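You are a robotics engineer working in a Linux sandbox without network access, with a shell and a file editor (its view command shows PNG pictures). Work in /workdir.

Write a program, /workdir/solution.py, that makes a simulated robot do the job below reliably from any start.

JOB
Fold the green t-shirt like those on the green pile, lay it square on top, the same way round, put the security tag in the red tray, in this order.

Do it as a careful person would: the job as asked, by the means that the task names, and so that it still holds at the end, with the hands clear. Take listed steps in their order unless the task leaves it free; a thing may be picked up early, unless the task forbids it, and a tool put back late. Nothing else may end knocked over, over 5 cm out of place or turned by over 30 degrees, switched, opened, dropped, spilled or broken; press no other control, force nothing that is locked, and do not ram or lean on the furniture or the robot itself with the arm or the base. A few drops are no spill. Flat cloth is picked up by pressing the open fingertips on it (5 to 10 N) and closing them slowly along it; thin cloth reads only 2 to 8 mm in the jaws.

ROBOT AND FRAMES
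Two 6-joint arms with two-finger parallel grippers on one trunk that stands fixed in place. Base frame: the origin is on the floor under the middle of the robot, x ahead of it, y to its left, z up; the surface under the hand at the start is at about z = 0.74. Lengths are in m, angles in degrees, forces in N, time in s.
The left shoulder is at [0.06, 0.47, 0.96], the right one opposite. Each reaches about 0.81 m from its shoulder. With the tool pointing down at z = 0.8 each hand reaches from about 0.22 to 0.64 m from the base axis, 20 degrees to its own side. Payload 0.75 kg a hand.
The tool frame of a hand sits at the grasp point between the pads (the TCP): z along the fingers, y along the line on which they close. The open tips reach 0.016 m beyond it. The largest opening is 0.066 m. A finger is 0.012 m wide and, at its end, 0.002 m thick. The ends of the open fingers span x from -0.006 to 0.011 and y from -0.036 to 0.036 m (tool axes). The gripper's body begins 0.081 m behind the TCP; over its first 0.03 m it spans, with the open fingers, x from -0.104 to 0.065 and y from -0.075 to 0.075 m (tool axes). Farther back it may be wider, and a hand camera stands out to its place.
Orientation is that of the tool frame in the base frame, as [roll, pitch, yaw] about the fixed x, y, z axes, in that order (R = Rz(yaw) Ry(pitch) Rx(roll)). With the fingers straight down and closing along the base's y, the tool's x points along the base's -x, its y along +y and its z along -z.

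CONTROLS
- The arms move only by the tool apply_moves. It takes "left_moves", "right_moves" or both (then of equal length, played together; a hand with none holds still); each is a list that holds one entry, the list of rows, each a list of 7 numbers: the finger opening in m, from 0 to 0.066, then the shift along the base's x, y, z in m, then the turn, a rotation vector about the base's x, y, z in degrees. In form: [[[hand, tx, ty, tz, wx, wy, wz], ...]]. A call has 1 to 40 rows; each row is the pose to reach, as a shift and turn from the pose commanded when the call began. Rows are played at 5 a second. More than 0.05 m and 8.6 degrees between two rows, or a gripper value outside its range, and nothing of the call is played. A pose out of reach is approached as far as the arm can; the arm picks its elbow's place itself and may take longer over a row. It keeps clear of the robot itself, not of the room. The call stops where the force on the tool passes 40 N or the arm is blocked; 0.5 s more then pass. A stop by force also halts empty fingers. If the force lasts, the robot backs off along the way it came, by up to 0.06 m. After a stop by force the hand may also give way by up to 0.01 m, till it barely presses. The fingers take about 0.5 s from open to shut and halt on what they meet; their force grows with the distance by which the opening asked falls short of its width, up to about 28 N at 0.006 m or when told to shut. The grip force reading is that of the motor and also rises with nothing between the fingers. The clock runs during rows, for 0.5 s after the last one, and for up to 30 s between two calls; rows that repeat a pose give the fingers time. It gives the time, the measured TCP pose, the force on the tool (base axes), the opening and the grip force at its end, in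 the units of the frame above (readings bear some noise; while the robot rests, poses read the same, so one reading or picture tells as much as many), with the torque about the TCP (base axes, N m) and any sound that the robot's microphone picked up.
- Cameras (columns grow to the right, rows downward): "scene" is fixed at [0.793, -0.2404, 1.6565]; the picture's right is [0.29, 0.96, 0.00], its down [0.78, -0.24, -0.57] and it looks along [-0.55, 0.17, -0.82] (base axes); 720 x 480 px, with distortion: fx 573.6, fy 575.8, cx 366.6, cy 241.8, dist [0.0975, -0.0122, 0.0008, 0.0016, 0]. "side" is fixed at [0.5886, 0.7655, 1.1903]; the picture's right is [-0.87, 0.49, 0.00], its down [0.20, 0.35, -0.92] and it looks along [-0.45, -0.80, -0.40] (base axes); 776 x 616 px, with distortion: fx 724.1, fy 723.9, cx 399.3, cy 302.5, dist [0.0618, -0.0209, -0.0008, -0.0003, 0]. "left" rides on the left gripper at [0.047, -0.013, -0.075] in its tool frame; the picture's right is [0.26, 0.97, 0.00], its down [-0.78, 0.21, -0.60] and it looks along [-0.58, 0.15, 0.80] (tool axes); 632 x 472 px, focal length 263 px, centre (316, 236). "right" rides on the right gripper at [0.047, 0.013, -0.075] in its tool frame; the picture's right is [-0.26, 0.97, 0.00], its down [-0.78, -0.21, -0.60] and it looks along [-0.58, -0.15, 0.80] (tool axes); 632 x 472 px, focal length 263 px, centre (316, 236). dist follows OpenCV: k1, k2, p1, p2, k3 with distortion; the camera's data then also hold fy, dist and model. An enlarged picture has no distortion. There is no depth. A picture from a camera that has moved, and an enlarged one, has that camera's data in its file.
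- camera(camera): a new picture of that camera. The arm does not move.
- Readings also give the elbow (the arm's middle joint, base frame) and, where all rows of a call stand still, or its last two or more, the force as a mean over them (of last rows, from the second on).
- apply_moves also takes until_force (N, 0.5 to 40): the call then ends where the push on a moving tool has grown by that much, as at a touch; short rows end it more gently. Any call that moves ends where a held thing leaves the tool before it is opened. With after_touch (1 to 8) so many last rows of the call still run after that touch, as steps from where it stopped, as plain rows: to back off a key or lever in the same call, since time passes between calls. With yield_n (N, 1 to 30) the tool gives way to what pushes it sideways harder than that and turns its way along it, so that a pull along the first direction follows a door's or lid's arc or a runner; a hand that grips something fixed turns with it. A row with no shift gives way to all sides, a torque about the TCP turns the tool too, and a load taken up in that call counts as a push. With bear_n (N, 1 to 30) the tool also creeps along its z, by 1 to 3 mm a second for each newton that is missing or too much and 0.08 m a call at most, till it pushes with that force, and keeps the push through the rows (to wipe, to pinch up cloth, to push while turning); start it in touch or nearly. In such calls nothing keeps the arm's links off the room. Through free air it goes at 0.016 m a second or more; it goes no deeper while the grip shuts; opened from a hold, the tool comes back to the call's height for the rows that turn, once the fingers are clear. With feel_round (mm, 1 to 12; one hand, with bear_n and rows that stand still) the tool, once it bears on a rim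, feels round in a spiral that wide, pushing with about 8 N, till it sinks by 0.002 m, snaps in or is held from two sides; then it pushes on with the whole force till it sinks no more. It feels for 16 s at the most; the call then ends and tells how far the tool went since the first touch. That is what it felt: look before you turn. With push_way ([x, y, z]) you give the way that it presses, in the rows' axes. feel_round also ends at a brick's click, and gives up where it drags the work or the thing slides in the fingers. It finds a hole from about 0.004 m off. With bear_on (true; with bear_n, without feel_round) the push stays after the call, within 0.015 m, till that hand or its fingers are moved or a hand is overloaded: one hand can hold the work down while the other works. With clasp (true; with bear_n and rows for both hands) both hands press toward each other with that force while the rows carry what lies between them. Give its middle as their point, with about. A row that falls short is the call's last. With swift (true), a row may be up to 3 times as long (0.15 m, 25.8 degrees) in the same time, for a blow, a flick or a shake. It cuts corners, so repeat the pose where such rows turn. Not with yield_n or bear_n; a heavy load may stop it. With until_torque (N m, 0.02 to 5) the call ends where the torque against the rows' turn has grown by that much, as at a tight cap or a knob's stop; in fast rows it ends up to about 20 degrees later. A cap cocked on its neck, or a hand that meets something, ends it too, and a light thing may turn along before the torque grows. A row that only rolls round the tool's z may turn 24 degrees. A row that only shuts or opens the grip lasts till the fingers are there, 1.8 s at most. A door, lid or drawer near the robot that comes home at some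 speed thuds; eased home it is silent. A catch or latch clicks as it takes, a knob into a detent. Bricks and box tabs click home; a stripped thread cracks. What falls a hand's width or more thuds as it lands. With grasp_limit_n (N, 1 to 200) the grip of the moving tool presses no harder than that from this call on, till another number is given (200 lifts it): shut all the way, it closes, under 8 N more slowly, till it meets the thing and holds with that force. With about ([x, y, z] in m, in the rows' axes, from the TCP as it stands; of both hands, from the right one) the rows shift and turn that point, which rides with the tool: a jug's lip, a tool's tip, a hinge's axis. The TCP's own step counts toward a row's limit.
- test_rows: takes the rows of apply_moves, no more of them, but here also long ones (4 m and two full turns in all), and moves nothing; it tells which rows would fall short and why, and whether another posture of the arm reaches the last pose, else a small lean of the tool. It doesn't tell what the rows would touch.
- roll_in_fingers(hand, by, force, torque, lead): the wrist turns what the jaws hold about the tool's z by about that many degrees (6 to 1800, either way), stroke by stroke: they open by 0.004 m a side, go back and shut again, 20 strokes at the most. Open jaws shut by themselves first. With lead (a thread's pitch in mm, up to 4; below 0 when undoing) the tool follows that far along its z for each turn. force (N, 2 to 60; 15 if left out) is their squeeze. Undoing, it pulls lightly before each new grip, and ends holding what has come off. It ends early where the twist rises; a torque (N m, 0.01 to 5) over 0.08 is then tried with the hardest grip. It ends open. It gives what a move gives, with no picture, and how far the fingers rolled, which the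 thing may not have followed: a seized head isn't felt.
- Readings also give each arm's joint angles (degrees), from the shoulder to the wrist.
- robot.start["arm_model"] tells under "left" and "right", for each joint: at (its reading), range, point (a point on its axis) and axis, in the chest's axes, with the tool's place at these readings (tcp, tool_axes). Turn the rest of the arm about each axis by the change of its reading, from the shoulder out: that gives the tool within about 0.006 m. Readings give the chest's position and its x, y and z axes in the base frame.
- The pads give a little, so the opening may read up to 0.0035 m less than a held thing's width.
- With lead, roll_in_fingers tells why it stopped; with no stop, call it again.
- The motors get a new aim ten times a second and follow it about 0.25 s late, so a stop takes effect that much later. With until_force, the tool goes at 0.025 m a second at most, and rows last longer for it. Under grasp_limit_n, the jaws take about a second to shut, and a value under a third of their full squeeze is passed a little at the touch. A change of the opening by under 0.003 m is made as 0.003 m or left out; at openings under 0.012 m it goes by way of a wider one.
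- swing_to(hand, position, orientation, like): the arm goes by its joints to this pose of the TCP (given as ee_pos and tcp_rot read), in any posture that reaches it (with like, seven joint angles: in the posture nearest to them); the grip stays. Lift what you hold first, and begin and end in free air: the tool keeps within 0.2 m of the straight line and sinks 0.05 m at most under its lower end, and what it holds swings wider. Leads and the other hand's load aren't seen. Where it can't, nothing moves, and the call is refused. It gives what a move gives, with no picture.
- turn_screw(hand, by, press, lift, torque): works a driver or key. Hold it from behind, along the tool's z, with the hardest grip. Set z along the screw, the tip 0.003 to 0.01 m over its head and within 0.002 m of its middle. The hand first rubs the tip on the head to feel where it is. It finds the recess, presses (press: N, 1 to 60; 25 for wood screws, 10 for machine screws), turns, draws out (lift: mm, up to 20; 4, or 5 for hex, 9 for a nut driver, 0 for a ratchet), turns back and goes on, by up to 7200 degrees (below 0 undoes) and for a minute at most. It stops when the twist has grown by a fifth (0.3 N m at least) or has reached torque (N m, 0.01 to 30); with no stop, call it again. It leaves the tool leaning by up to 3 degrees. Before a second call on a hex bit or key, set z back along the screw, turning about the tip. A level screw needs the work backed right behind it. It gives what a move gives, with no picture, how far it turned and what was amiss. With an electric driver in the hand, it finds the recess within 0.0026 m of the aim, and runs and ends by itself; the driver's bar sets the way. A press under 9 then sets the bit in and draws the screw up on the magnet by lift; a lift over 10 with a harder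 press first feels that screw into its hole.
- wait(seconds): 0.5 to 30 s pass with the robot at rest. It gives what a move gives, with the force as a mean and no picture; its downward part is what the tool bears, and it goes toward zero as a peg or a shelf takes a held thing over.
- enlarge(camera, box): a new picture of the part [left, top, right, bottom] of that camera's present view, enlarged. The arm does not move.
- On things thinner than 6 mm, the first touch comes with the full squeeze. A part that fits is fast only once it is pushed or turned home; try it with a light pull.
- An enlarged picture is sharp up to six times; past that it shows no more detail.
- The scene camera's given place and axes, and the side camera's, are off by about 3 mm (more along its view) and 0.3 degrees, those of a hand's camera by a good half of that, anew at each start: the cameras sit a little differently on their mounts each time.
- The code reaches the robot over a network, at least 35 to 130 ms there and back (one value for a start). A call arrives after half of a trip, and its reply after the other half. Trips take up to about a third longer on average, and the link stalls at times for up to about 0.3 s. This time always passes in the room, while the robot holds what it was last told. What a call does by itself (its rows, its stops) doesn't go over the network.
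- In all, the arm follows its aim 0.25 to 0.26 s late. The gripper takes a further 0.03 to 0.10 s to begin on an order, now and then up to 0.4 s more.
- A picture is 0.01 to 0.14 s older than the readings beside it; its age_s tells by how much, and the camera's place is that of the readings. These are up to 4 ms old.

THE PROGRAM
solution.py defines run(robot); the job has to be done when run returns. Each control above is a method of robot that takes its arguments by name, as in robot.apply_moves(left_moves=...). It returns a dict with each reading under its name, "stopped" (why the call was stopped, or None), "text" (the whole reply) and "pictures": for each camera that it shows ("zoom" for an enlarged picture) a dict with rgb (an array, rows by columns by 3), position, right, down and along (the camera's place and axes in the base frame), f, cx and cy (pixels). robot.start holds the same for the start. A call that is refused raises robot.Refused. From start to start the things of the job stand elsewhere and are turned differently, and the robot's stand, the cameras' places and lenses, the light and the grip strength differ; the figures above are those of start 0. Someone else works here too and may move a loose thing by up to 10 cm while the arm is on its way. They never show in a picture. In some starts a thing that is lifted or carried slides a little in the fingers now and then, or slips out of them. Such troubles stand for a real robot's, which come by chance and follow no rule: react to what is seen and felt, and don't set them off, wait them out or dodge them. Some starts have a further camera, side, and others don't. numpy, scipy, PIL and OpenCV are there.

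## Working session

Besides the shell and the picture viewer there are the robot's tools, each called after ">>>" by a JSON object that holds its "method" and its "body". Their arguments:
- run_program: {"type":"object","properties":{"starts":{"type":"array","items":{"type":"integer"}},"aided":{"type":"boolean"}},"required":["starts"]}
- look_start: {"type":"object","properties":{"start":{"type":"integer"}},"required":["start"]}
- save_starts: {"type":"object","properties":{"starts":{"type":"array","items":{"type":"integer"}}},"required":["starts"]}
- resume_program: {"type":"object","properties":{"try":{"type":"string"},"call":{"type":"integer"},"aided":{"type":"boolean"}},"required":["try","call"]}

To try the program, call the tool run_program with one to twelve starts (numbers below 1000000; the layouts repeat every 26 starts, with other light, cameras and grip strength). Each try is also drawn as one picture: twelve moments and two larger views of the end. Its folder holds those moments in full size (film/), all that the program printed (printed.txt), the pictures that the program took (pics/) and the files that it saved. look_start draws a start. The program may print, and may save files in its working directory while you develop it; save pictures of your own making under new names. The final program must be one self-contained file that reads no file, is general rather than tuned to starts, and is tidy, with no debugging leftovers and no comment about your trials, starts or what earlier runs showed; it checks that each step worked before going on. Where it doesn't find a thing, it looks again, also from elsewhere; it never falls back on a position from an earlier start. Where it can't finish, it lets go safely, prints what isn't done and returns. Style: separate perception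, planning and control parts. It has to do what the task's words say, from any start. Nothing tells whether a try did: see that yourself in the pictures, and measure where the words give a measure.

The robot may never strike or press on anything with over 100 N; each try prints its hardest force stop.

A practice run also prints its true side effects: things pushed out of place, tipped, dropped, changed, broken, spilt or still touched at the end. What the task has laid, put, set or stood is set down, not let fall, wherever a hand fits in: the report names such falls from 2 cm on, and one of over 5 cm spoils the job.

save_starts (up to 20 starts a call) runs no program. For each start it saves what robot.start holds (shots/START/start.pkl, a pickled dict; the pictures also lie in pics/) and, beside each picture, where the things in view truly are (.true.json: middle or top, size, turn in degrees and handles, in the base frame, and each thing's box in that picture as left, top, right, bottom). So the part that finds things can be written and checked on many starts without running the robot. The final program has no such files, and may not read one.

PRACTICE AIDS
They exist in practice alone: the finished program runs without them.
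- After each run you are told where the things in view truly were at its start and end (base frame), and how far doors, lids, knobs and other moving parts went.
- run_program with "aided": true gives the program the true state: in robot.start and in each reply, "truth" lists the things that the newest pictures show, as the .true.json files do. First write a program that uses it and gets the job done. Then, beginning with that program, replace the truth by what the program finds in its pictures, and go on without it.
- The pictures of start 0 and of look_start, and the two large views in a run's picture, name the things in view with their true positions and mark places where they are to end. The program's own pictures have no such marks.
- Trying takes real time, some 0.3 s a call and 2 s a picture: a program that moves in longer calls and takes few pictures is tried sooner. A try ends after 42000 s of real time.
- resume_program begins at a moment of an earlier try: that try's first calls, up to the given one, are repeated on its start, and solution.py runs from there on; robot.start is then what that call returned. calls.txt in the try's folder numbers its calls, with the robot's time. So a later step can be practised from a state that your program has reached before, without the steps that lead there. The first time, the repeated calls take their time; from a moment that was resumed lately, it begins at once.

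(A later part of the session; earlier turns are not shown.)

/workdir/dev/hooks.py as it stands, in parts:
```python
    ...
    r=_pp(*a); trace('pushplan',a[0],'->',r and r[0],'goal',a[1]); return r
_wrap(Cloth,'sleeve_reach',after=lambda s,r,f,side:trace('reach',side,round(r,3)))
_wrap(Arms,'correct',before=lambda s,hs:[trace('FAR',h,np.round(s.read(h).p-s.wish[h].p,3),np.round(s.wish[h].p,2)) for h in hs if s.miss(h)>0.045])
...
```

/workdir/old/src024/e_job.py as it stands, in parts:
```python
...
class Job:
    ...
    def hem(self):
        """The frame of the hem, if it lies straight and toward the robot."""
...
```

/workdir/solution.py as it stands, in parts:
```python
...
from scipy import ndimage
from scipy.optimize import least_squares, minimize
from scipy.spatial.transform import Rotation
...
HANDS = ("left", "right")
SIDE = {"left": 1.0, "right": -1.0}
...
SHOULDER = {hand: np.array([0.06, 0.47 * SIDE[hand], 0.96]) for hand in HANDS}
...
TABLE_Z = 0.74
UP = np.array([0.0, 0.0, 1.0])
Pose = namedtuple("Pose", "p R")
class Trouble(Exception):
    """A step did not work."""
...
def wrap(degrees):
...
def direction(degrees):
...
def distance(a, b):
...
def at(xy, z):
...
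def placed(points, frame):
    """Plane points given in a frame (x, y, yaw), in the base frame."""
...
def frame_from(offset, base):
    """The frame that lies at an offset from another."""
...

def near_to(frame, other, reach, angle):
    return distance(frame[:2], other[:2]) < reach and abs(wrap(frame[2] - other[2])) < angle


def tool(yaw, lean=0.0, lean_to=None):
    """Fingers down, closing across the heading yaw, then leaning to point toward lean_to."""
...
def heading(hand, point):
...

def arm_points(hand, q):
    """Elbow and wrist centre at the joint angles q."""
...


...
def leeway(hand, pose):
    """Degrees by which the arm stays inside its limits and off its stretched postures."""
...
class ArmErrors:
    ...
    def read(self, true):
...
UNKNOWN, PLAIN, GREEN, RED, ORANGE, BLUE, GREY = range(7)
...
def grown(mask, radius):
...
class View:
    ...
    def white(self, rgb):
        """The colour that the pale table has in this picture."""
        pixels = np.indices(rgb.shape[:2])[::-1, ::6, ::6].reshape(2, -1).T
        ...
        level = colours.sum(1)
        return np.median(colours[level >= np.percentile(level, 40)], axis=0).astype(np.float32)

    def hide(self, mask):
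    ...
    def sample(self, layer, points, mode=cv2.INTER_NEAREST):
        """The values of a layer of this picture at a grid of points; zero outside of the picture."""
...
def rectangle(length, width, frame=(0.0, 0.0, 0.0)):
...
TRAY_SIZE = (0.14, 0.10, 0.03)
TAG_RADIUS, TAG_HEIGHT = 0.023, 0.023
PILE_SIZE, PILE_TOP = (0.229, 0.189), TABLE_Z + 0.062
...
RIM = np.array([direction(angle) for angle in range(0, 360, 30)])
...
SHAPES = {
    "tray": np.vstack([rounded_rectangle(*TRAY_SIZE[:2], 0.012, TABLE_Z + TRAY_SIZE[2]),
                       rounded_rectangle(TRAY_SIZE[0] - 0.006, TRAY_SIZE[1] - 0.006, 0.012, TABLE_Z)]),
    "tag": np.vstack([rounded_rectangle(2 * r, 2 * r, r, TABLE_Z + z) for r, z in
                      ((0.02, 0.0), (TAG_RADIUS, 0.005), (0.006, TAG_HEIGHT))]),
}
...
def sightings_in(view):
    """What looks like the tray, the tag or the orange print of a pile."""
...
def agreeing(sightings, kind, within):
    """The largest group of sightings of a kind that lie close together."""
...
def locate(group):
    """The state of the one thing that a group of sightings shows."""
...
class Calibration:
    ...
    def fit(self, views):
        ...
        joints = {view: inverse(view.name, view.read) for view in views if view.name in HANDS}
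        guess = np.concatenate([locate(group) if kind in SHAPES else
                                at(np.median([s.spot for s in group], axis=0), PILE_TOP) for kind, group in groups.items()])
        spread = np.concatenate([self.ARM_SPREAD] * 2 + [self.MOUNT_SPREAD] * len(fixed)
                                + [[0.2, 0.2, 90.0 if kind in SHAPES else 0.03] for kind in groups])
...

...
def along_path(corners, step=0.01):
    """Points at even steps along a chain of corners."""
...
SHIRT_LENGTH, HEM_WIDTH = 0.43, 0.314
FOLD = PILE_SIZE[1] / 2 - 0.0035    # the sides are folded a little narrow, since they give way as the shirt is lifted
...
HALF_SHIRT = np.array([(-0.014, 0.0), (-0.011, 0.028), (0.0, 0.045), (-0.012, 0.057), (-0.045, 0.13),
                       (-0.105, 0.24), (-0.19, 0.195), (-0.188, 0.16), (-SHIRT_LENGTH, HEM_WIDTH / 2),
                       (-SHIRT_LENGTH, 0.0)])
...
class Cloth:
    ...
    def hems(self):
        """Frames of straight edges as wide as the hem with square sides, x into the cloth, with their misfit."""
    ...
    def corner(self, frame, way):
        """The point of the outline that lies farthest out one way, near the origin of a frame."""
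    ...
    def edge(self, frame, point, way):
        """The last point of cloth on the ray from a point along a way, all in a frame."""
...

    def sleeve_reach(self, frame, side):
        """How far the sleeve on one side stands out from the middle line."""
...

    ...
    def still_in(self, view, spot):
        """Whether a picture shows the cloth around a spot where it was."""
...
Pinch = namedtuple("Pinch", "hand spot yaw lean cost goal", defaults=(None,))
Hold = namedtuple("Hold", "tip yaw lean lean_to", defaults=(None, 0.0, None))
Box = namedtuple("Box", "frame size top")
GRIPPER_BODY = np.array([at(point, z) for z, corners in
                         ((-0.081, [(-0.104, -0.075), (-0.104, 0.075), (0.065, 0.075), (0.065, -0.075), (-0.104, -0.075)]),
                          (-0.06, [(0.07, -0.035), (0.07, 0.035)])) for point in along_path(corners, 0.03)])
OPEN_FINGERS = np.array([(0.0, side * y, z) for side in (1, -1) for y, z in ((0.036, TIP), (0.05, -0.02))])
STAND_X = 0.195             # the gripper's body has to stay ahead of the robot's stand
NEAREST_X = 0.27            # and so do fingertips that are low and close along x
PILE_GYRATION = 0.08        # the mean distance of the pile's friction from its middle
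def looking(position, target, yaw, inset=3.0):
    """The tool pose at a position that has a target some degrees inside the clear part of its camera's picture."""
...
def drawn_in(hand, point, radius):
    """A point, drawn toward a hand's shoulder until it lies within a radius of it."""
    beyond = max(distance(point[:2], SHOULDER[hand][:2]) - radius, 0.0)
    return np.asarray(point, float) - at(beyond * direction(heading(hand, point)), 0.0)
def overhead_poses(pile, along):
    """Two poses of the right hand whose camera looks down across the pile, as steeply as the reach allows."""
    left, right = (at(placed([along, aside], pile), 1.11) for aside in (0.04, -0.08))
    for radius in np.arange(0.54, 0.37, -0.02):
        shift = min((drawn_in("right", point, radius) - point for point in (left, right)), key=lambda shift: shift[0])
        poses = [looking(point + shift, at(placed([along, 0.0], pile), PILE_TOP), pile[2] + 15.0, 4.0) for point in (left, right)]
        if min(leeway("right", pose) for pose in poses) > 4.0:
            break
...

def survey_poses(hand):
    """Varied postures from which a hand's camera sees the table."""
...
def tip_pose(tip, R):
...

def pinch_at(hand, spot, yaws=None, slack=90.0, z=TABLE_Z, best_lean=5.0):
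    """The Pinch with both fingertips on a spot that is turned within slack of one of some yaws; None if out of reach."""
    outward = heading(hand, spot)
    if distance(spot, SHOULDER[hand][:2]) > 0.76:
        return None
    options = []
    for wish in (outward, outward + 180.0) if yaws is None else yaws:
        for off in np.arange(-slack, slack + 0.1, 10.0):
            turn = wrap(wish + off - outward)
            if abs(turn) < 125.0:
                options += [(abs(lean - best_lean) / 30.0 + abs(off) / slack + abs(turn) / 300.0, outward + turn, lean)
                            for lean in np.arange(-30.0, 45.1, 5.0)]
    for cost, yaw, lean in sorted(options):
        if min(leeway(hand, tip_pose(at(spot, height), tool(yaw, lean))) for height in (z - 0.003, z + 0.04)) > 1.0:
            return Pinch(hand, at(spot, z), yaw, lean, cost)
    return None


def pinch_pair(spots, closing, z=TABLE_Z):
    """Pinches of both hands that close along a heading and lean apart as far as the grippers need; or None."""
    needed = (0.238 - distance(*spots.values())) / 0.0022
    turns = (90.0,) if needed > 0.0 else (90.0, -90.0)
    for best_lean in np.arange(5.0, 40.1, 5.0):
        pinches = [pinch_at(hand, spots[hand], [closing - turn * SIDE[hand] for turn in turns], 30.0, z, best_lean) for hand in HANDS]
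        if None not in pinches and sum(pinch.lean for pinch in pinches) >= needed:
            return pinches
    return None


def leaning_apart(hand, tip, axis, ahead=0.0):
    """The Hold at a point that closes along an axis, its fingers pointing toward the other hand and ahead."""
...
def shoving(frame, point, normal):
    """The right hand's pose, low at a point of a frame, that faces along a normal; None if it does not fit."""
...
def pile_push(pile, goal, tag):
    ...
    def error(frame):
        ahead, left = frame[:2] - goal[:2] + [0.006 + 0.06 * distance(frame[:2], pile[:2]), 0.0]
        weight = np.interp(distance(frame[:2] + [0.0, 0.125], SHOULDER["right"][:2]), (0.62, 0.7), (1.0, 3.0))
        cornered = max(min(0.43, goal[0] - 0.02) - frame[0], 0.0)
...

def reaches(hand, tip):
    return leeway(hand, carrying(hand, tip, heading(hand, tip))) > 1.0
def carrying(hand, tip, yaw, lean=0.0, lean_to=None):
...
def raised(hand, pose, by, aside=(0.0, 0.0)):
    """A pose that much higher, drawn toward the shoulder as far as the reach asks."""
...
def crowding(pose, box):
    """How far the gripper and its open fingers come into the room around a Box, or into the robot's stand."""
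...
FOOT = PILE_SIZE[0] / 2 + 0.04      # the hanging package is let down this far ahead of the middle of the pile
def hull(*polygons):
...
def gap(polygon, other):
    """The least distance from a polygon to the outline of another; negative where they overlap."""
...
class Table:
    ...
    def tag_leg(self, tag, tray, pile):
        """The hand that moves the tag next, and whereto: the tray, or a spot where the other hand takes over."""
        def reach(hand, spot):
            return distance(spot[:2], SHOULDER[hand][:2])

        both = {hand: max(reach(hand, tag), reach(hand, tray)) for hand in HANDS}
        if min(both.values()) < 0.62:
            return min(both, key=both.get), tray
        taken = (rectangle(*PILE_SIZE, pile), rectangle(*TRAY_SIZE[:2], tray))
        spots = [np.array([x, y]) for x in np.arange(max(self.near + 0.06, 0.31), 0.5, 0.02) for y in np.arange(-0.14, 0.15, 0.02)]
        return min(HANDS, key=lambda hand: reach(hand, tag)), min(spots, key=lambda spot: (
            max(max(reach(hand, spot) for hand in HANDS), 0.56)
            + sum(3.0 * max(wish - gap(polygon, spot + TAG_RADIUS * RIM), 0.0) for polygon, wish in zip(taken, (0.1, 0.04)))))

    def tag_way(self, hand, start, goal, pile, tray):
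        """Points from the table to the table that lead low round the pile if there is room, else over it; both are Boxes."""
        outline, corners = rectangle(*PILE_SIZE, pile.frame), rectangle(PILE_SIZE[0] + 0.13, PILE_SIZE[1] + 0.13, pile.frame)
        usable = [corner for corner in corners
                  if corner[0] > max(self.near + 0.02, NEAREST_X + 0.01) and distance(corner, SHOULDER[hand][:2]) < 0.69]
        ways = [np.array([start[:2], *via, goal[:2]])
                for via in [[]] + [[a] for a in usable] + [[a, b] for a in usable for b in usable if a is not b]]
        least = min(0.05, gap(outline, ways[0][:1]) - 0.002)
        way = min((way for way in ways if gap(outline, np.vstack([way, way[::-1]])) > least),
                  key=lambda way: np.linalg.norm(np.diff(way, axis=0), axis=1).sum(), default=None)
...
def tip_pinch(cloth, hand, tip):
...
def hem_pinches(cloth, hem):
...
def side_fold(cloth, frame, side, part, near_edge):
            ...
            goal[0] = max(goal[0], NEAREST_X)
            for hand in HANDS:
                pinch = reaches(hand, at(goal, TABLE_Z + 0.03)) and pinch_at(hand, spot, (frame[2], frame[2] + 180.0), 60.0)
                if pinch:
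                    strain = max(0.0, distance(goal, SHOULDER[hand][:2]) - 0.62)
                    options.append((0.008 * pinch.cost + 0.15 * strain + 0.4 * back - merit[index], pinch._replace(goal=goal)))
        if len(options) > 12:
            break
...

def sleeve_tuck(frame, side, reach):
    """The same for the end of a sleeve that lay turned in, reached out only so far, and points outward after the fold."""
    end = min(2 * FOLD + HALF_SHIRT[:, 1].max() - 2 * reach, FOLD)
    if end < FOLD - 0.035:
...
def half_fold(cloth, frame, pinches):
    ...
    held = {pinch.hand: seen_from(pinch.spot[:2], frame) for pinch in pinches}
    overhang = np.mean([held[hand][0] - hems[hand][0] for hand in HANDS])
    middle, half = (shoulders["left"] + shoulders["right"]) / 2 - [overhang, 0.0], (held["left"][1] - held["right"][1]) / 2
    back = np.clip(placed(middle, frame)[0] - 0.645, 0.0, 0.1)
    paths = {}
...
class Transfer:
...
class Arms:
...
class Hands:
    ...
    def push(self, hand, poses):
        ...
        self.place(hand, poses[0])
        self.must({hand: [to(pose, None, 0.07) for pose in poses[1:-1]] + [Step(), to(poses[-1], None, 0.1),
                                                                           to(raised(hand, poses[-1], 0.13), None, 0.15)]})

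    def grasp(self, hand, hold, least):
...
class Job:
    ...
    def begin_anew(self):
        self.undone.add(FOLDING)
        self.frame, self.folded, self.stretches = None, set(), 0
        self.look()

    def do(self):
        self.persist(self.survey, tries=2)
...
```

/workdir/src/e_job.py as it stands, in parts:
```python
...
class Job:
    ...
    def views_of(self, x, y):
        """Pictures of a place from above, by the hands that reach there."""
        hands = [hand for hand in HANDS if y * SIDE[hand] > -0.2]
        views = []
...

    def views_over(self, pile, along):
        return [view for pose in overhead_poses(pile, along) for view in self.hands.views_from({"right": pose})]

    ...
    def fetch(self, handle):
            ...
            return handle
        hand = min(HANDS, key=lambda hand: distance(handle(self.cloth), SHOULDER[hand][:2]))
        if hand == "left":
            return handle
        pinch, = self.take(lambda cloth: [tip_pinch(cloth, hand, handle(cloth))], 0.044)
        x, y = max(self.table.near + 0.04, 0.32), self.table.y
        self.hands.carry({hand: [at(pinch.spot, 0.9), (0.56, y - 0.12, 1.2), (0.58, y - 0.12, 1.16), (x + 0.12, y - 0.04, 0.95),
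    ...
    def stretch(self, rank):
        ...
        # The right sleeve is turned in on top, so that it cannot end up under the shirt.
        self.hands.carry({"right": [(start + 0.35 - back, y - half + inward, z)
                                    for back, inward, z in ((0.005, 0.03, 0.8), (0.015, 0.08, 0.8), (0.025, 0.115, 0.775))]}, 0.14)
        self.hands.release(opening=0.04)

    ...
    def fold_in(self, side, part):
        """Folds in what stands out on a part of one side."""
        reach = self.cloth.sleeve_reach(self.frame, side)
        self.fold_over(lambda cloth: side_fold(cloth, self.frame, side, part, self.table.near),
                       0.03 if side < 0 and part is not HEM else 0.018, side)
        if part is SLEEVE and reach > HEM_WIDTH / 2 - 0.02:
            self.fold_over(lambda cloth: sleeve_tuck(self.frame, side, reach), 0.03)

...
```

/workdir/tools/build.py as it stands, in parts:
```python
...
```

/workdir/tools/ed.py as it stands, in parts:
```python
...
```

```bash
cd /workdir && python3 - <<'E'
exec(open('/workdir/tools/ed.py').read())
sub(A,'least_squares, minimize','least_squares')
sub(V,'''        """The colour that the pale table has in this picture."""''','''        """The colour that the pale table has in this picture, or would have if it were not overexposed."""''')
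sub(V,'''        return np.median(colours[level >= np.percentile(level, 40)], axis=0).astype(np.float32)
''','''        white = np.median(colours[level >= np.percentile(level, 40)], axis=0)
        return np.float32(white * np.interp(white.min(), (250.0, 256.0), (1.0, 1.1)))
''')
sub(J,'''        self.frame, self.folded, self.stretches = None, set(), 0
        self.look()
''','''        self.frame, self.folded, self.stretches = None, set(), 0
        if distance(self.look().centre, self.pile[:2]) < PILE_SIZE[0] / 2:
            raise Trouble("the shirt lies in disorder on the pile")
''')
E
python3 tools/build.py && wc solution.py && awk 'length>120{print FILENAME":"FNR": "$0}' src/*.py; python3 - <<'E'
import ast,re,collections
s=open('/workdir/solution.py').read(); t=ast.parse(s)
names=[n.name for n in ast.walk(t) if isinstance(n,(ast.FunctionDef,ast.ClassDef))]+[x.id for n in t.body if isinstance(n,ast.Assign) for tt in n.targets for x in ast.walk(tt) if isinstance(x,ast.Name)]
print([n for n in set(names) if len(re.findall(r'\b'+n+r'\b',s))<2])
for f in ast.walk(t):
    if isinstance(f,ast.FunctionDef):
        st={x.id for x in ast.walk(f) if isinstance(x,ast.Name) and isinstance(x.ctx,ast.Store)}|{a.arg for a in f.args.args}
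        ld={x.id for x in ast.walk(f) if isinstance(x,ast.Name) and isinstance(x.ctx,ast.Load)}
        u=st-ld-{'_','self'}
        if u: print(f.name,u)
E
```

```text
  2011  11982 100707 solution.py
src/b_vision.py:44:     """Classes of the pixels of an image that is scaled so that the table reads 1; red is overexposed above a ceiling."""
src/b_vision.py:236:             if around[[PLAIN, RED]].sum() < 0.6 * around.sum() or around[[PLAIN, RED, GREEN]].sum() < 0.85 * around.sum():
src/b_vision.py:316:                                 at(np.median([s.spot for s in group], axis=0), PILE_TOP) for kind, group in groups.items()])
src/b_vision.py:349:         usable = ~grown(view.sample(np.uint8(~view.hidden & np.isin(view.classes, (UNKNOWN, PLAIN, GREY))), points) == 0, 5)
src/b_vision.py:418:     group = agreeing([s for view in views for s in sightings_in(view) if distance(s.spot, place) < 0.16], "green print", 0.06)
src/b_vision.py:495:         """The tip to hang the shirt from: that of its left sleeve if it lies open enough to tell, else one by its rank."""
src/c_plan.py:11:                          ((-0.081, [(-0.104, -0.075), (-0.104, 0.075), (0.065, 0.075), (0.065, -0.075), (-0.104, -0.075)]),
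src/c_plan.py:37:         poses = [looking(point + shift, at(placed([along, 0.0], pile), PILE_TOP), pile[2] + 15.0, 4.0) for point in (left, right)]
src/c_plan.py:52:     return poses + [carrying(hand, np.array([0.46, side * y, 1.09]), -98.0 * side, lean) for y, lean in ((0.21, 0.0), (0.36, 20.0))]
src/c_plan.py:60:     """The Pinch with both fingertips on a spot that is turned within slack of one of some yaws; None if out of reach."""
src/c_plan.py:82:         pinches = [pinch_at(hand, spots[hand], [closing - turn * SIDE[hand] for turn in turns], 30.0, z, best_lean) for hand in HANDS]
src/c_plan.py:100:     _, hand, outward = min(max((distance(point, SHOULDER[hand][:2]), hand, heading(hand, point)) for point in (start, end))
src/c_plan.py:106:         options = [pose for pose in options if min(leeway(hand, pose), leeway(hand, Pose(pose.p + 0.03 * UP, pose.R))) > 2.0]
src/c_plan.py:135:     for normal, slant, length, turn in product((0, -90, 90), range(-24, 25, 8), np.geomspace(0.015, 0.17, 9), range(-30, 31, 5)):
src/c_plan.py:137:         lever = -(depth * np.sin(np.radians(slant)) + PILE_GYRATION ** 2 * np.radians(turn) / length) / np.cos(np.radians(slant))
src/c_plan.py:141:             points = [placed([out - depth, np.clip(lever, 0.05 - width, width - 0.05)], (0.0, 0.0, normal)) for out in (-0.03, -0.002)]
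src/c_plan.py:147:                 and gap(hull(rectangle(*PILE_SIZE, frames[1]), rectangle(*PILE_SIZE, frames[-1])), tag[None, :2]) > TAG_RADIUS):
src/c_plan.py:213:             chains = [chains[before] + [Hold(point, yaw, lean)] for before, yaw in zip((totals + turning).argmin(1), yaws)]
src/c_plan.py:262:         if tray[1] > self.y and gap(hull(self.swept, self.turning[:2] + 0.15 * RIM), rectangle(*TRAY_SIZE[:2], tray)) > 0.04:
src/c_plan.py:280:         places = [np.array([x, y, yaw]) for x in nearest + np.arange(0.0, 0.1, 0.02) for y in np.arange(-0.24, -0.1, 0.01)
src/c_plan.py:285:             crowded = crowding(tip_pose(pinch.spot, tool(pinch.yaw, pinch.lean)), Box(place, PILE_SIZE, PILE_TOP)) if pinch else 0.0
src/c_plan.py:313:         spots = [np.array([x, y]) for x in np.arange(max(self.near + 0.06, 0.31), 0.5, 0.02) for y in np.arange(-0.14, 0.15, 0.02)]
src/c_plan.py:316:             + sum(3.0 * max(wish - gap(polygon, spot + TAG_RADIUS * RIM), 0.0) for polygon, wish in zip(taken, (0.1, 0.04)))))
src/c_plan.py:319:         """Points from the table to the table that lead low round the pile if there is room, else over it; both are Boxes."""
src/c_plan.py:320:         outline, corners = rectangle(*PILE_SIZE, pile.frame), rectangle(PILE_SIZE[0] + 0.13, PILE_SIZE[1] + 0.13, pile.frame)
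src/c_plan.py:322:                   if corner[0] > max(self.near + 0.02, NEAREST_X + 0.01) and distance(corner, SHOULDER[hand][:2]) < 0.69]
src/c_plan.py:364:     aside = [hem for hem in hems if cloth.area > 0.09 and abs(wrap(hem[2])) < 110.0 and not facing and hem_pinches(cloth, hem)]
src/c_plan.py:372:     return {hand: cloth.edge(frame, (u - 0.04 * way, sides[hand] - margin * SIDE[hand]), (way, 0.0)) - [inset * way, 0.0]
src/c_plan.py:396:                 pinch = reaches(hand, at(goal, TABLE_Z + 0.03)) and pinch_at(hand, spot, (frame[2], frame[2] + 180.0), 60.0)
src/c_plan.py:399:                     options.append((0.008 * pinch.cost + 0.15 * strain + 0.4 * back - merit[index], pinch._replace(goal=goal)))
src/c_plan.py:408:     """The same for the end of a sleeve that lay turned in, reached out only so far, and points outward after the fold."""
src/c_plan.py:427:     middle, half = (shoulders["left"] + shoulders["right"]) / 2 - [overhang, 0.0], (held["left"][1] - held["right"][1]) / 2
src/c_plan.py:448:         """Each stage gives a frame, the place of the hands along it, their height, and how far the held end is turned over."""
src/c_plan.py:451:             return leaning_apart(hand, at(placed([u + along, self.v + SIDE[hand] * self.half], frame), z + above), frame[2])
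src/c_plan.py:457:         between = np.r_[(placed([back, 0.0], self.package) + placed([FOOT, 0.0], pile)) / 2, (self.package[2] + pile[2]) / 2]
src/c_plan.py:460:                           + [(self.package, back, self.high, 90), (between, 0.0, self.high, 90), (pile, FOOT, self.high, 90)])
src/d_control.py:193:         return self.views_from({hand: carrying(hand, drawn_in(hand, hold.tip, 0.62), *hold[1:]) for hand, hold in holds.items()})
src/d_control.py:218:         stopped = self.arms.move({p.hand: [Step(grip=part * opening) for part in (1, 1, 0.75, 0.5, 0.25, 0, 0)] for p in pinches},
src/d_control.py:238:                 steps[hand].append(to(carrying(hand, np.asarray(hold.tip, float), self.yaw[hand], *hold[2:]), None, speed))
src/d_control.py:257:         self.arms.move({hand: [Step(grip=0.056), Step(), to(raised(hand, self.arms.goal(hand), 0.05))] for hand in HANDS},
src/d_control.py:275:                                                                            to(raised(hand, poses[-1], 0.13), None, 0.15)]})
src/e_job.py:72:                 views += self.hands.views({hand: Hold((x, y + 0.19 * SIDE[hand], 1.08 + lean / 900.0), -98.0 * SIDE[hand], lean)
src/e_job.py:76:                 views += self.hands.views({hand: Hold((max(x - 0.06, 0.3), y - aside * SIDE[hand], 1.08), yaw * SIDE[hand])
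src/e_job.py:109:         """Finds the pile by its top shirt, near its last place or else on its side of the table; returns the pictures."""
src/e_job.py:217:             self.persist(self.slide_pile if self.beneath is None else self.push_pile, self.pile_home, then=self.look_at_pile)
src/e_job.py:244:             there = attempt or self.hands.holding or all(map(self.cloth.still_in, views, [pinch.spot for pinch in pinches]))
src/e_job.py:267:         self.hands.carry({hand: [at(pinch.spot, 0.9), (0.56, y - 0.12, 1.2), (0.58, y - 0.12, 1.16), (x + 0.12, y - 0.04, 0.95),
src/e_job.py:295:                                     for back, inward, z in ((0.005, 0.03, 0.8), (0.015, 0.08, 0.8), (0.025, 0.115, 0.775))]}, 0.14)
src/e_job.py:385:         pinches = self.take(lambda cloth: end_pinches(cloth, self.strip(), -0.38, -1, 0.01, max(NEAREST_X, self.table.near + 0.008)))
src/e_job.py:399:         """Slides the package nearer and turns its crease away from the robot; returns its frame, x toward the crease."""
['run']
```

```bash
cd /workdir && cat tools/mock.py | head -70 | cut -c1-200; mkdir -p old/pretidy && cp src/*.py old/pretidy/ && cp solution.py old/pretidy_solution.py && python3 - <<'E'
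exec(open('/workdir/tools/ed.py').read())
# vision
sub(V,'''    """Classes of the pixels of an image that is scaled so that the table reads 1; red is overexposed above a ceiling."""''',
'''    """Classes of the pixels of an image in which the table reads 1, and red is overexposed above a ceiling."""''')
sub(V,'''            if around[[PLAIN, RED]].sum() < 0.6 * around.sum() or around[[PLAIN, RED, GREEN]].sum() < 0.85 * around.sum():
''','''            beneath = around[[PLAIN, RED]].sum()
            if beneath < 0.6 * around.sum() or beneath + around[GREEN] < 0.85 * around.sum():
''')
sub(V,'''        guess = np.concatenate([locate(group) if kind in SHAPES else
                                at(np.median([s.spot for s in group], axis=0), PILE_TOP) for kind, group in groups.items()])
''','''        spots = {kind: np.median([s.spot for s in group], axis=0) for kind, group in groups.items()}
        guess = np.concatenate([locate(groups[kind]) if kind in SHAPES else at(spots[kind], PILE_TOP) for kind in groups])
'''.replace("[locate(groups[kind]) if kind in SHAPES else at(spots[kind], PILE_TOP) for kind in groups])","[locate(group) if kind in SHAPES else at(spots[kind], PILE_TOP)\n                                for kind, group in groups.items()])"))
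sub(V,'''        usable = ~grown(view.sample(np.uint8(~view.hidden & np.isin(view.classes, (UNKNOWN, PLAIN, GREY))), points) == 0, 5)
''','''        colourless = np.uint8(~view.hidden & np.isin(view.classes, (UNKNOWN, PLAIN, GREY)))
        usable = ~grown(view.sample(colourless, points) == 0, 5)
''')
sub(V,'''    group = agreeing([s for view in views for s in sightings_in(view) if distance(s.spot, place) < 0.16], "green print", 0.06)
''','''    sightings = [s for view in views for s in sightings_in(view) if distance(s.spot, place) < 0.16]
    group = agreeing(sightings, "green print", 0.06)
''')
sub(V,'''"""The tip to hang the shirt from: that of its left sleeve if it lies open enough to tell, else one by its rank."""''',
'''"""The tip to hang the shirt from: its left sleeve's if it lies open enough to tell, else one by its rank."""''')
# plan
sub(P,'''GRIPPER_BODY = np.array([at(point, z) for z, corners in
                         ((-0.081, [(-0.104, -0.075), (-0.104, 0.075), (0.065, 0.075), (0.065, -0.075), (-0.104, -0.075)]),
                          (-0.06, [(0.07, -0.035), (0.07, 0.035)])) for point in along_path(corners, 0.03)])
''','''GRIPPER_EDGES = {-0.081: [(-0.104, -0.075), (-0.104, 0.075), (0.065, 0.075), (0.065, -0.075), (-0.104, -0.075)],
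                 -0.06: [(0.07, -0.035), (0.07, 0.035)]}
GRIPPER_BODY = np.array([at(point, z) for z, corners in GRIPPER_EDGES.items() for point in along_path(corners, 0.03)])
''')
sub(P,'''    left, right = (at(placed([along, aside], pile), 1.11) for aside in (0.04, -0.08))
    for radius in np.arange(0.54, 0.37, -0.02):
        shift = min((drawn_in("right", point, radius) - point for point in (left, right)), key=lambda shift: shift[0])
        poses = [looking(point + shift, at(placed([along, 0.0], pile), PILE_TOP), pile[2] + 15.0, 4.0) for point in (left, right)]
''','''    points = [at(placed([along, aside], pile), 1.11) for aside in (0.04, -0.08)]
    target = at(placed([along, 0.0], pile), PILE_TOP)
    for radius in np.arange(0.54, 0.37, -0.02):
        shift = min((drawn_in("right", point, radius) - point for point in points), key=lambda shift: shift[0])
        poses = [looking(point + shift, target, pile[2] + 15.0, 4.0) for point in points]
''')
sub(P,'''    return poses + [carrying(hand, np.array([0.46, side * y, 1.09]), -98.0 * side, lean) for y, lean in ((0.21, 0.0), (0.36, 20.0))]
''','''    return poses + [carrying(hand, np.array([0.46, side * y, 1.09]), -98.0 * side, lean)
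                    for y, lean in ((0.21, 0.0), (0.36, 20.0))]
''')
sub(P,'''"""The Pinch with both fingertips on a spot that is turned within slack of one of some yaws; None if out of reach."""''',
'''"""The Pinch with both fingertips on a spot, turned within slack of one of some yaws; None if out of reach."""''')
sub(P,'''    for best_lean in np.arange(5.0, 40.1, 5.0):
        pinches = [pinch_at(hand, spots[hand], [closing - turn * SIDE[hand] for turn in turns], 30.0, z, best_lean) for hand in HANDS]
''','''    yaws = {hand: [closing - turn * SIDE[hand] for turn in turns] for hand in HANDS}
    for best_lean in np.arange(5.0, 40.1, 5.0):
        pinches = [pinch_at(hand, spots[hand], yaws[hand], 30.0, best_lean) for hand in HANDS]
''')
sub(P,'def pinch_pair(spots, closing, z=TABLE_Z):','def pinch_pair(spots, closing):')
sub(P,'def pinch_at(hand, spot, yaws=None, slack=90.0, z=TABLE_Z, best_lean=5.0):','def pinch_at(hand, spot, yaws=None, slack=90.0, best_lean=5.0):')
sub(P,'''        if min(leeway(hand, tip_pose(at(spot, height), tool(yaw, lean))) for height in (z - 0.003, z + 0.04)) > 1.0:
            return Pinch(hand, at(spot, z), yaw, lean, cost)
''','''        if min(leeway(hand, tip_pose(at(spot, TABLE_Z + z), tool(yaw, lean))) for z in (-0.003, 0.04)) > 1.0:
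            return Pinch(hand, at(spot, TABLE_Z), yaw, lean, cost)
''')
sub(P,'''    _, hand, outward = min(max((distance(point, SHOULDER[hand][:2]), hand, heading(hand, point)) for point in (start, end))
                                for hand in HANDS)
''','''    _, hand, outward = min(max((reach(hand, point), hand, heading(hand, point)) for point in (start, end))
                           for hand in HANDS)
''')
sub(P,'''        options = [pose for pose in options if min(leeway(hand, pose), leeway(hand, Pose(pose.p + 0.03 * UP, pose.R))) > 2.0]
''','''        options = [pose for pose in options
                   if min(leeway(hand, pose), leeway(hand, Pose(pose.p + 0.03 * UP, pose.R))) > 2.0]
''')
cut(P,'''    options = []
    for normal, slant, length, turn in product(''','''def reaches(hand, tip):''','''    options = []
    pushes = product((0, -90, 90), range(-24, 25, 8), np.geomspace(0.015, 0.17, 9), range(-30, 31, 5))
    for normal, slant, length, turn in pushes:
        depth, width = np.array(PILE_SIZE if normal == 0 else PILE_SIZE[::-1]) / 2
        ahead, aside = direction(slant)
        lever = -(depth * aside + PILE_GYRATION ** 2 * np.radians(turn) / length) / ahead
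        frames = [frame_from(np.r_[part * length * direction(normal + slant + part * turn / 2), part * turn], pile)
                  for part in ((0.0, 0.33, 0.67, 1.0) if abs(lever) < width - 0.025 else ())]
        if frames and error(frames[-1]) < error(pile) - 0.008:
            points = [placed([out - depth, np.clip(lever, 0.05 - width, width - 0.05)], (0.0, 0.0, normal))
                      for out in (-0.03, -0.002)]
            options.append((error(frames[-1]) + 0.1 * abs(lever), frames, points, normal))
    for _, frames, (outside, touch), normal in sorted(options, key=lambda option: option[0]):
        way = [(pile, outside)] + [(frame, touch) for frame in frames] + [(frames[-1], outside)]
        poses = [shoving(frame, point, normal) for frame, point in way]
        swept = hull(rectangle(*PILE_SIZE, frames[1]), rectangle(*PILE_SIZE, frames[-1]))
        if (None not in poses and min(distance(pose.p[:2], tag[:2]) for pose in poses) > TAG_RADIUS + 0.045
                and gap(swept, tag[None, :2]) > TAG_RADIUS):
            return frames[-1], poses
    return None


''')
sub(P,'''            chains = [chains[before] + [Hold(point, yaw, lean)] for before, yaw in zip((totals + turning).argmin(1), yaws)]
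''','''            chains = [chains[before] + [Hold(point, yaw, lean)]
                      for before, yaw in zip((totals + turning).argmin(1), yaws)]
''')
sub(P,'''        if tray[1] > self.y and gap(hull(self.swept, self.turning[:2] + 0.15 * RIM), rectangle(*TRAY_SIZE[:2], tray)) > 0.04:
''','''        taken = hull(self.swept, self.turning[:2] + 0.15 * RIM)
        if tray[1] > self.y and gap(taken, rectangle(*TRAY_SIZE[:2], tray)) > 0.04:
''')
sub(P,'''        places = [np.array([x, y, yaw]) for x in nearest + np.arange(0.0, 0.1, 0.02) for y in np.arange(-0.24, -0.1, 0.01)
                  for yaw in {max(pile[2], least) for least in (-10.0, 0.0, 10.0)}]

        def shortfall(place):
            reach = distance(placed([FOOT, 0.07], place), SHOULDER["left"][:2])
            crowded = crowding(tip_pose(pinch.spot, tool(pinch.yaw, pinch.lean)), Box(place, PILE_SIZE, PILE_TOP)) if pinch else 0.0
            return max(reach - 0.735, 0.0) + crowded + max(0.03 - gap(package, rectangle(*PILE_SIZE, place)), 0.0)
''','''        places = map(np.array, product(nearest + np.arange(0.0, 0.1, 0.02), np.arange(-0.24, -0.1, 0.01),
                                       {max(pile[2], least) for least in (-10.0, 0.0, 10.0)}))
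        gripper = pinch and tip_pose(pinch.spot, tool(pinch.yaw, pinch.lean))

        def shortfall(place):
            strain = max(reach("left", placed([FOOT, 0.07], place)) - 0.735, 0.0)
            crowded = crowding(gripper, Box(place, PILE_SIZE, PILE_TOP)) if gripper else 0.0
            return strain + crowded + max(0.03 - gap(package, rectangle(*PILE_SIZE, place)), 0.0)
''')
cut(P,'''        def reach(hand, spot):
            return distance(spot[:2], SHOULDER[hand][:2])
''','''        ways = [np.array([start[:2]''','''        both = {hand: max(reach(hand, tag), reach(hand, tray)) for hand in HANDS}
        if min(both.values()) < 0.62:
            return min(both, key=both.get), tray
        margins = ((rectangle(*PILE_SIZE, pile), 0.1), (rectangle(*TRAY_SIZE[:2], tray), 0.04))

        def cost(spot):
            crowded = sum(max(margin - gap(polygon, spot + TAG_RADIUS * RIM), 0.0) for polygon, margin in margins)
            return max(reach("left", spot), reach("right", spot), 0.56) + 3.0 * crowded

        spots = map(np.array, product(np.arange(max(self.near + 0.06, 0.31), 0.5, 0.02), np.arange(-0.14, 0.15, 0.02)))
        return nearer_hand(tag), min(spots, key=cost)

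    def tag_way(self, hand, start, goal, pile, tray):
        """Points from table to table that lead low round the pile if there is room, else over it; both are Boxes."""
        outline = rectangle(*PILE_SIZE, pile.frame)
        usable = [corner for corner in rectangle(PILE_SIZE[0] + 0.13, PILE_SIZE[1] + 0.13, pile.frame)
                  if corner[0] > max(self.near + 0.02, NEAREST_X + 0.01) and reach(hand, corner) < 0.69]
''')
sub(P,'''    aside = [hem for hem in hems if cloth.area > 0.09 and abs(wrap(hem[2])) < 110.0 and not facing and hem_pinches(cloth, hem)]
''','''    aside = [hem for hem in hems
             if not facing and cloth.area > 0.09 and abs(wrap(hem[2])) < 110.0 and hem_pinches(cloth, hem)]
''')
sub(P,'''    return {hand: cloth.edge(frame, (u - 0.04 * way, sides[hand] - margin * SIDE[hand]), (way, 0.0)) - [inset * way, 0.0]
            for hand in HANDS}
''','''    starts = {hand: (u - 0.04 * way, sides[hand] - margin * SIDE[hand]) for hand in HANDS}
    return {hand: cloth.edge(frame, starts[hand], (way, 0.0)) - [inset * way, 0.0] for hand in HANDS}
''')
sub(P,'''            for hand in HANDS:
                pinch = reaches(hand, at(goal, TABLE_Z + 0.03)) and pinch_at(hand, spot, (frame[2], frame[2] + 180.0), 60.0)
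                if pinch:
                    strain = max(0.0, distance(goal, SHOULDER[hand][:2]) - 0.62)
                    options.append((0.008 * pinch.cost + 0.15 * strain + 0.4 * back - merit[index], pinch._replace(goal=goal)))
''','''            for hand in [hand for hand in HANDS if reaches(hand, at(goal, TABLE_Z + 0.03))]:
                pinch = pinch_at(hand, spot, (frame[2], frame[2] + 180.0), 60.0)
                if pinch:
                    cost = 0.008 * pinch.cost + 0.15 * max(0.0, reach(hand, goal) - 0.62) + 0.4 * back
                    options.append((cost - merit[index], pinch._replace(goal=goal)))
''')
sub(P,'''def sleeve_tuck(frame, side, reach):
    """The same for the end of a sleeve that lay turned in, reached out only so far, and points outward after the fold."""
    end = min(2 * FOLD + HALF_SHIRT[:, 1].max() - 2 * reach, FOLD)''','''def sleeve_tuck(frame, side, extent):
    """The same for the end of a sleeve that lay turned in, stood out only so far, and points outward after the fold."""
    end = min(2 * FOLD + HALF_SHIRT[:, 1].max() - 2 * extent, FOLD)''')
sub(P,'''    overhang = np.mean([held[hand][0] - hems[hand][0] for hand in HANDS])
    middle, half = (shoulders["left"] + shoulders["right"]) / 2 - [overhang, 0.0], (held["left"][1] - held["right"][1]) / 2
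''','''    loose_end = np.mean([held[hand][0] - hems[hand][0] for hand in HANDS])
    middle = (shoulders["left"] + shoulders["right"]) / 2 - [loose_end, 0.0]
    half = (held["left"][1] - held["right"][1]) / 2
''')
sub(P,'''"""Each stage gives a frame, the place of the hands along it, their height, and how far the held end is turned over."""''',
'''"""A stage gives a frame, the hands' place along it, their height, and how far the held end is turned over."""''')
sub(P,'''            return leaning_apart(hand, at(placed([u + along, self.v + SIDE[hand] * self.half], frame), z + above), frame[2])
''','''            spot = placed([u + along, self.v + SIDE[hand] * self.half], frame)
            return leaning_apart(hand, at(spot, z + above), frame[2])
''')
sub(P,'''        between = np.r_[(placed([back, 0.0], self.package) + placed([FOOT, 0.0], pile)) / 2, (self.package[2] + pile[2]) / 2]
        return self.holds([(self.package, self.u - part * self.length, TABLE_Z + rise * self.length, over)
                           for part, rise, over in ((0.02, 0.2, 30), (0.15, 0.65, 70), (0.4, 1.0, 90))]
                          + [(self.package, back, self.high, 90), (between, 0.0, self.high, 90), (pile, FOOT, self.high, 90)])
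''','''        between = np.r_[placed([back, 0.0], self.package) + placed([FOOT, 0.0], pile), self.package[2] + pile[2]] / 2
        rising = [(self.package, self.u - part * self.length, TABLE_Z + rise * self.length, over)
                  for part, rise, over in ((0.02, 0.2, 30), (0.15, 0.65, 70), (0.4, 1.0, 90))]
        hanging = [(frame, u, self.high, 90) for frame, u in ((self.package, back), (between, 0.0), (pile, FOOT))]
        return self.holds(rising + hanging)
''')
sub(P,'max(distance(point[:2], SHOULDER[hand][:2]) - radius, 0.0)','max(reach(hand, point) - radius, 0.0)')
sub(P,'if distance(spot, SHOULDER[hand][:2]) > 0.76:','if reach(hand, spot) > 0.76:')
sub(P,'np.interp(distance(frame[:2] + [0.0, 0.125], SHOULDER["right"][:2]), ','np.interp(reach("right", frame[:2] + [0.0, 0.125]), ')
sub(A,'''def arm_points(hand, q):''','''def reach(hand, point):
    """How far a point lies from a hand's shoulder, seen from above."""
    return distance(point[:2], SHOULDER[hand][:2])


def nearer_hand(point):
    return min(HANDS, key=lambda hand: reach(hand, point))


def arm_points(hand, q):''')
sub(A,'''def near_to(frame, other, reach, angle):
    return distance(frame[:2], other[:2]) < reach and''','''def near_to(frame, other, within, angle):
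    return distance(frame[:2], other[:2]) < within and''')
# control
sub(C,'''        return self.views_from({hand: carrying(hand, drawn_in(hand, hold.tip, 0.62), *hold[1:]) for hand, hold in holds.items()})
''','''        return self.views_from({hand: carrying(hand, drawn_in(hand, hold.tip, 0.62), *hold[1:])
                                for hand, hold in holds.items()})
''')
sub(C,'''        stopped = self.arms.move({p.hand: [Step(grip=part * opening) for part in (1, 1, 0.75, 0.5, 0.25, 0, 0)] for p in pinches},
                                 bear_n=6, push_way=[0, 0, -1])
''','''        closing = [Step(grip=part * opening) for part in (1, 1, 0.75, 0.5, 0.25, 0, 0)]
        stopped = self.arms.move({p.hand: closing for p in pinches}, bear_n=6, push_way=[0, 0, -1])
''')
sub(C,'''                steps[hand].append(to(carrying(hand, np.asarray(hold.tip, float), self.yaw[hand], *hold[2:]), None, speed))
''','''                pose = carrying(hand, np.asarray(hold.tip, float), self.yaw[hand], *hold[2:])
                steps[hand].append(to(pose, None, speed))
''')
sub(C,'''        self.arms.move({hand: [Step(grip=0.056), Step(), to(raised(hand, self.arms.goal(hand), 0.05))] for hand in HANDS},
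                       grasp_limit_n=200)
''','''        clear = {hand: raised(hand, self.arms.goal(hand), 0.05) for hand in HANDS}
        self.arms.move({hand: [Step(grip=0.056), Step(), to(clear[hand])] for hand in HANDS}, grasp_limit_n=200)
''')
sub(C,'''        self.must({hand: [to(pose, None, 0.07) for pose in poses[1:-1]] + [Step(), to(poses[-1], None, 0.1),
                                                                           to(raised(hand, poses[-1], 0.13), None, 0.15)]})
''','''        leaving = [Step(), to(poses[-1], None, 0.1), to(raised(hand, poses[-1], 0.13), None, 0.15)]
        self.must({hand: [to(pose, None, 0.07) for pose in poses[1:-1]] + leaving})
''')
# job
sub(J,'''                views += self.hands.views({hand: Hold((x, y + 0.19 * SIDE[hand], 1.08 + lean / 900.0), -98.0 * SIDE[hand], lean)
                                           for hand in HANDS})
        else:
            for aside, yaw in ((-0.09, -60.0), (0.07, 30.0)):
                views += self.hands.views({hand: Hold((max(x - 0.06, 0.3), y - aside * SIDE[hand], 1.08), yaw * SIDE[hand])
                                           for hand in hands})
        return views
''','''XXX''')
cut(J,'''        hands = [hand for hand in HANDS if y * SIDE[hand] > -0.2]''','''
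    def views_over(''','''        return [view for holds in lookouts(x, y) for view in self.hands.views(holds)]
''')
sub(P,'''def survey_poses(hand):''','''def lookouts(x, y):
    """Two sets of Holds from which the hands that reach there see a place from above."""
    hands = [hand for hand in HANDS if y * SIDE[hand] > -0.2]
    if len(hands) == 2:
        return [{hand: Hold((x, y + 0.19 * SIDE[hand], z), -98.0 * SIDE[hand], lean) for hand in hands}
                for z, lean in ((1.08, 0.0), (1.11, 27.0))]
    return [{hand: Hold((max(x - 0.06, 0.3), y - aside * SIDE[hand], 1.08), yaw * SIDE[hand]) for hand in hands}
            for aside, yaw in ((-0.09, -60.0), (0.07, 30.0))]


def survey_poses(hand):''')
sub(J,'''"""Finds the pile by its top shirt, near its last place or else on its side of the table; returns the pictures."""''',
'''"""Finds the pile by its top shirt, near its last place or else along the table; returns the pictures."""''')
sub(J,'''            self.persist(self.slide_pile if self.beneath is None else self.push_pile, self.pile_home, then=self.look_at_pile)
''','''            move = self.slide_pile if self.beneath is None else self.push_pile
            self.persist(move, self.pile_home, then=self.look_at_pile)
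''')
sub(J,'''            there = attempt or self.hands.holding or all(map(self.cloth.still_in, views, [pinch.spot for pinch in pinches]))
            if there and self.hands.pinch(pinches, opening):
''','''            there = all(self.cloth.still_in(view, pinch.spot) for view, pinch in zip(views, pinches))
            if (there or attempt or self.hands.holding) and self.hands.pinch(pinches, opening):
''')
sub(J,'''        hand = min(HANDS, key=lambda hand: distance(handle(self.cloth), SHOULDER[hand][:2]))
        if hand == "left":
            return handle
        pinch, = self.take(lambda cloth: [tip_pinch(cloth, hand, handle(cloth))], 0.044)
''','''        if nearer_hand(handle(self.cloth)) == "left":
            return handle
        pinch, = self.take(lambda cloth: [tip_pinch(cloth, "right", handle(cloth))], 0.044)
''')
sub(J,'''        self.hands.carry({hand: [at(pinch.spot, 0.9), (0.56, y - 0.12, 1.2), (0.58, y - 0.12, 1.16), (x + 0.12, y - 0.04, 0.95),
                                 (x, y + 0.04, 0.765)]})
''','''        self.hands.carry({"right": [at(pinch.spot, 0.9), (0.56, y - 0.12, 1.2), (0.58, y - 0.12, 1.16),
                                    (x + 0.12, y - 0.04, 0.95), (x, y + 0.04, 0.765)]})
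''')
sub(J,'''        self.hands.carry({"right": [(start + 0.35 - back, y - half + inward, z)
                                    for back, inward, z in ((0.005, 0.03, 0.8), (0.015, 0.08, 0.8), (0.025, 0.115, 0.775))]}, 0.14)
''','''        tuck = ((0.005, 0.03, 0.8), (0.015, 0.08, 0.8), (0.025, 0.115, 0.775))
        self.hands.carry({"right": [(start + 0.35 - back, y - half + inward, z) for back, inward, z in tuck]}, 0.14)
''')
sub(J,'''        pinches = self.take(lambda cloth: end_pinches(cloth, self.strip(), -0.38, -1, 0.01, max(NEAREST_X, self.table.near + 0.008)))
''','''        nearest = max(NEAREST_X, self.table.near + 0.008)
        pinches = self.take(lambda cloth: end_pinches(cloth, self.strip(), -0.38, -1, 0.01, nearest))
''')
sub(J,'''"""Slides the package nearer and turns its crease away from the robot; returns its frame, x toward the crease."""''',
'''"""Slides the package nearer, its crease turned away from the robot; returns its frame, x toward the crease."""''')
sub(J,'''        reach = self.cloth.sleeve_reach(self.frame, side)''','''        extent = self.cloth.sleeve_extent(self.frame, side)''')
sub(J,'''        if part is SLEEVE and reach > HEM_WIDTH / 2 - 0.02:
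            self.fold_over(lambda cloth: sleeve_tuck(self.frame, side, reach), 0.03)''','''        if part is SLEEVE and extent > HEM_WIDTH / 2 - 0.02:
            self.fold_over(lambda cloth: sleeve_tuck(self.frame, side, extent), 0.03)''')
sub(V,'def sleeve_reach(','def sleeve_extent(')
E
sed -i "s/'sleeve_reach'/'sleeve_extent'/" dev/hooks.py; python3 tools/build.py && awk 'length>120{print FILENAME":"FNR": "$0}' src/*.py; grep -n "\breach\b" src/*.py | grep -v "reach(" | grep -v '"' | cut -c1-150; grep -n "XXX" src/*.py; grep -n -A4 "def views_of" src/e_job.py
```

```text
"""Plays solution.py on an ideal robot with canned pictures: catches Python errors and row limits."""
import pickle,sys,os,json,glob,numpy as np
from scipy.spatial.transform import Rotation as Ro
st=int(sys.argv[1]) if len(sys.argv)>1 else 0
G={}; exec(compile(open('/workdir/solution.py').read(),'solution.py','exec'),G)
rec,T=pickle.load(open(glob.glob(f'/workdir/runs/006_start{st}/survey.pkl')[0],'rb'))
class M:
    class Refused(Exception): pass
    def __init__(s):
        s.start=pickle.load(open(f'/workdir/shots/{st}/start.pkl','rb')); s.s={k:v for k,v in s.start.items() if k!='pictures'}; s.rec=list(rec); s.t=0
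        s.truth=json.load(open(f'/workdir/shots/{st}/pics/000_scene.true.json'))['things']; s.start['truth']=s.truth; s.last={}
    def camera(s,camera):
        for i,r in enumerate(s.rec):
            if r[0]==camera: s.last[camera]=s.rec.pop(i)[1]; break
        else:
            if camera in ('left','right'): return {'pictures':{camera:s.render(camera)},'truth':s.truth}
        return {'pictures':{camera:s.last.get(camera,s.start['pictures'].get(camera))},'truth':s.truth}
    def render(s,h): return s.start['pictures'][h]
    stage=None; held=False; n=0; moved=False; rel=0; rstage=None
    def apply_moves(s,**k):
        n=set()
        if s.rstage!=G['STAGE'][0]: s.rstage=G['STAGE'][0]; s.rel=0
        if 'bear_n' in k: s.rel+=1; s.moved=True
        for h in ('left','right'):
            if h+'_moves' in k:
                rows=np.array(k[h+'_moves'][0]); n.add(len(rows)); assert 1<=len(rows)<=40
                P=np.vstack([np.zeros(3),rows[:,1:4]]); R=Ro.from_rotvec(np.vstack([np.zeros(3),rows[:,4:]]),degrees=True)
                assert np.linalg.norm(np.diff(P,axis=0),axis=1).max()<=0.05 and np.degrees((R[1:]*R[:-1].inv()).magnitude()).max()<=8.6 and 0<=rows[:,0].min() and rows[:,0].max()<=0.066
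                p0=np.array(s.s[h+'_ee_pos']); R0=Ro.from_euler('xyz',s.s[h+'_tcp_rot'],degrees=True)
                bad=[(i,round(G['leeway'](h,G['Pose'](p0+P[i],(R[i]*R0).as_matrix())))) for i in range(1,len(P))]; bad=[b for b in bad if b[1]<-1]
                if bad: print('reach',G['STAGE'][0],h,(p0+P[-1]).round(2),bad[:6])
                s.s[h+'_ee_pos']=list(p0+P[-1]); s.s[h+'_tcp_rot']=list((R[-1]*R0).as_euler('xyz',degrees=True)); s.s[h+'_width']=max(rows[-1,0],0.044 if G['STAGE'][0]=='tag' else 0.004); s.s[h+'_grip
        assert len(n)==1; s.t+=0.2*n.pop()+0.6
        return dict(s.s,stopped=None,time_s=s.t,text='')
    def wait(s,seconds): s.t+=seconds; return dict(s.s,stopped=None,time_s=s.t,text='')
Job=G['Job']; placed=G['placed']; bh=G['both_halves']; H=G['HALF_SHIRT']; _ci=Job.cloth_in; CNT={}
def cloth_in(J,views):
    st_=G['STAGE'][0]; P=J.table.spread; n=CNT[st_]=CNT.get(st_,0)+1
    if st_=='start': return _ci(J,views)
    fo=np.array([(-0.014,0),(0,0.045),(-0.03,0.088),(-0.43,0.088),(-0.43,0)]); pk=bh(np.maximum(fo,[-0.225,-1]))+[0.114,0]
    if st_=='fetch': poly=np.array([(0.07,0.1),(0.03,0.1),(-0.05,0.1),(-0.1,-0.05),(0.05,-0.1),(0.05,0.06)])+[0.45,-0.05]
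    elif st_ in('stretch','line') and len(views)==1: poly=np.array([(0.48,0.27),(0.56,0.06),(0.42,-0.12),(0.4,0.06)])+[0,P[1]]
    elif st_=='stretch': poly=bh(np.array([(0.62,0.24),(0.54,0.2),(0.54,0.157),(0.33,0.157)]))+[0,P[1]]
    elif st_=='flat': poly=placed(bh(H),P)
    elif st_=='side': poly=placed([np.vstack([np.vstack([fo[:3],[(-0.25,0.088),(-0.43,0.15)],fo[4:]]),H[::-1]*[1,-1]]),np.vstack([fo,H[::-1]*[1,-1]]),bh(fo)][min(n-1,2)],P+[max(0,J.table.near+0.02-P[0
    elif st_=='half': poly=placed(pk,P-[0.114,0,0])
    else: poly=placed(pk,J.table.turning*[1,1,0] if st_=='turn' and n==1 else (J.table.turning if st_=='turn' and n==2 else J.table.lifting)+[0,0,180])
    return G['Cloth'](G['region'](poly),False)
def lap(J):
    for p in G['overhead_poses'](J.pile,-0.035): J.hands.travel({**J.hands.idle(),'right':p})
    first=G['STAGE'][0]=='drape' and J.hands.arms.robot.r.rel and abs(J.arms.grip['left']-0.066)<1 and CNT.get('laid')
    J.top=G['frame_from']([0.01,-0.02,-7],J.pile) if first and J.beneath is None else J.pile; J.top_height=0.83; return []
_r=G['Hands'].release
def rel(s,*a,**k): CNT['laid']=G['STAGE'][0]=='drape'; return _r(s,*a,**k)
G['Hands'].release=rel
Job.cloth_in=cloth_in; _f=Job.find; Job.find=lambda J,k,near,v=():_f(J,k,near,v) if near is None else near; Job.approach=lambda J,k,s,h,f:(f(s),s)[1]; Job.look_at_pile=lap; G['overhang']=lambda *a:np.
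if 'MOCK' in os.environ: exec(os.environ['MOCK'])
D=f'/tmp/mock/{st}'; os.makedirs(D,exist_ok=True); os.chdir(D); os.system(f'rm -f {D}/*'); m=M(); G['run'](m); print('ok',m.t)
src/a_geometry.py:24:TIP = 0.016                 # the fingertips reach this far beyond the TCP
66:    def views_of(self, x, y):
67-        """Pictures of a place from above, by the hands that reach there."""
68-        return [view for holds in lookouts(x, y) for view in self.hands.views(holds)]
69-
70-    def views_over(self, pile, along):
```

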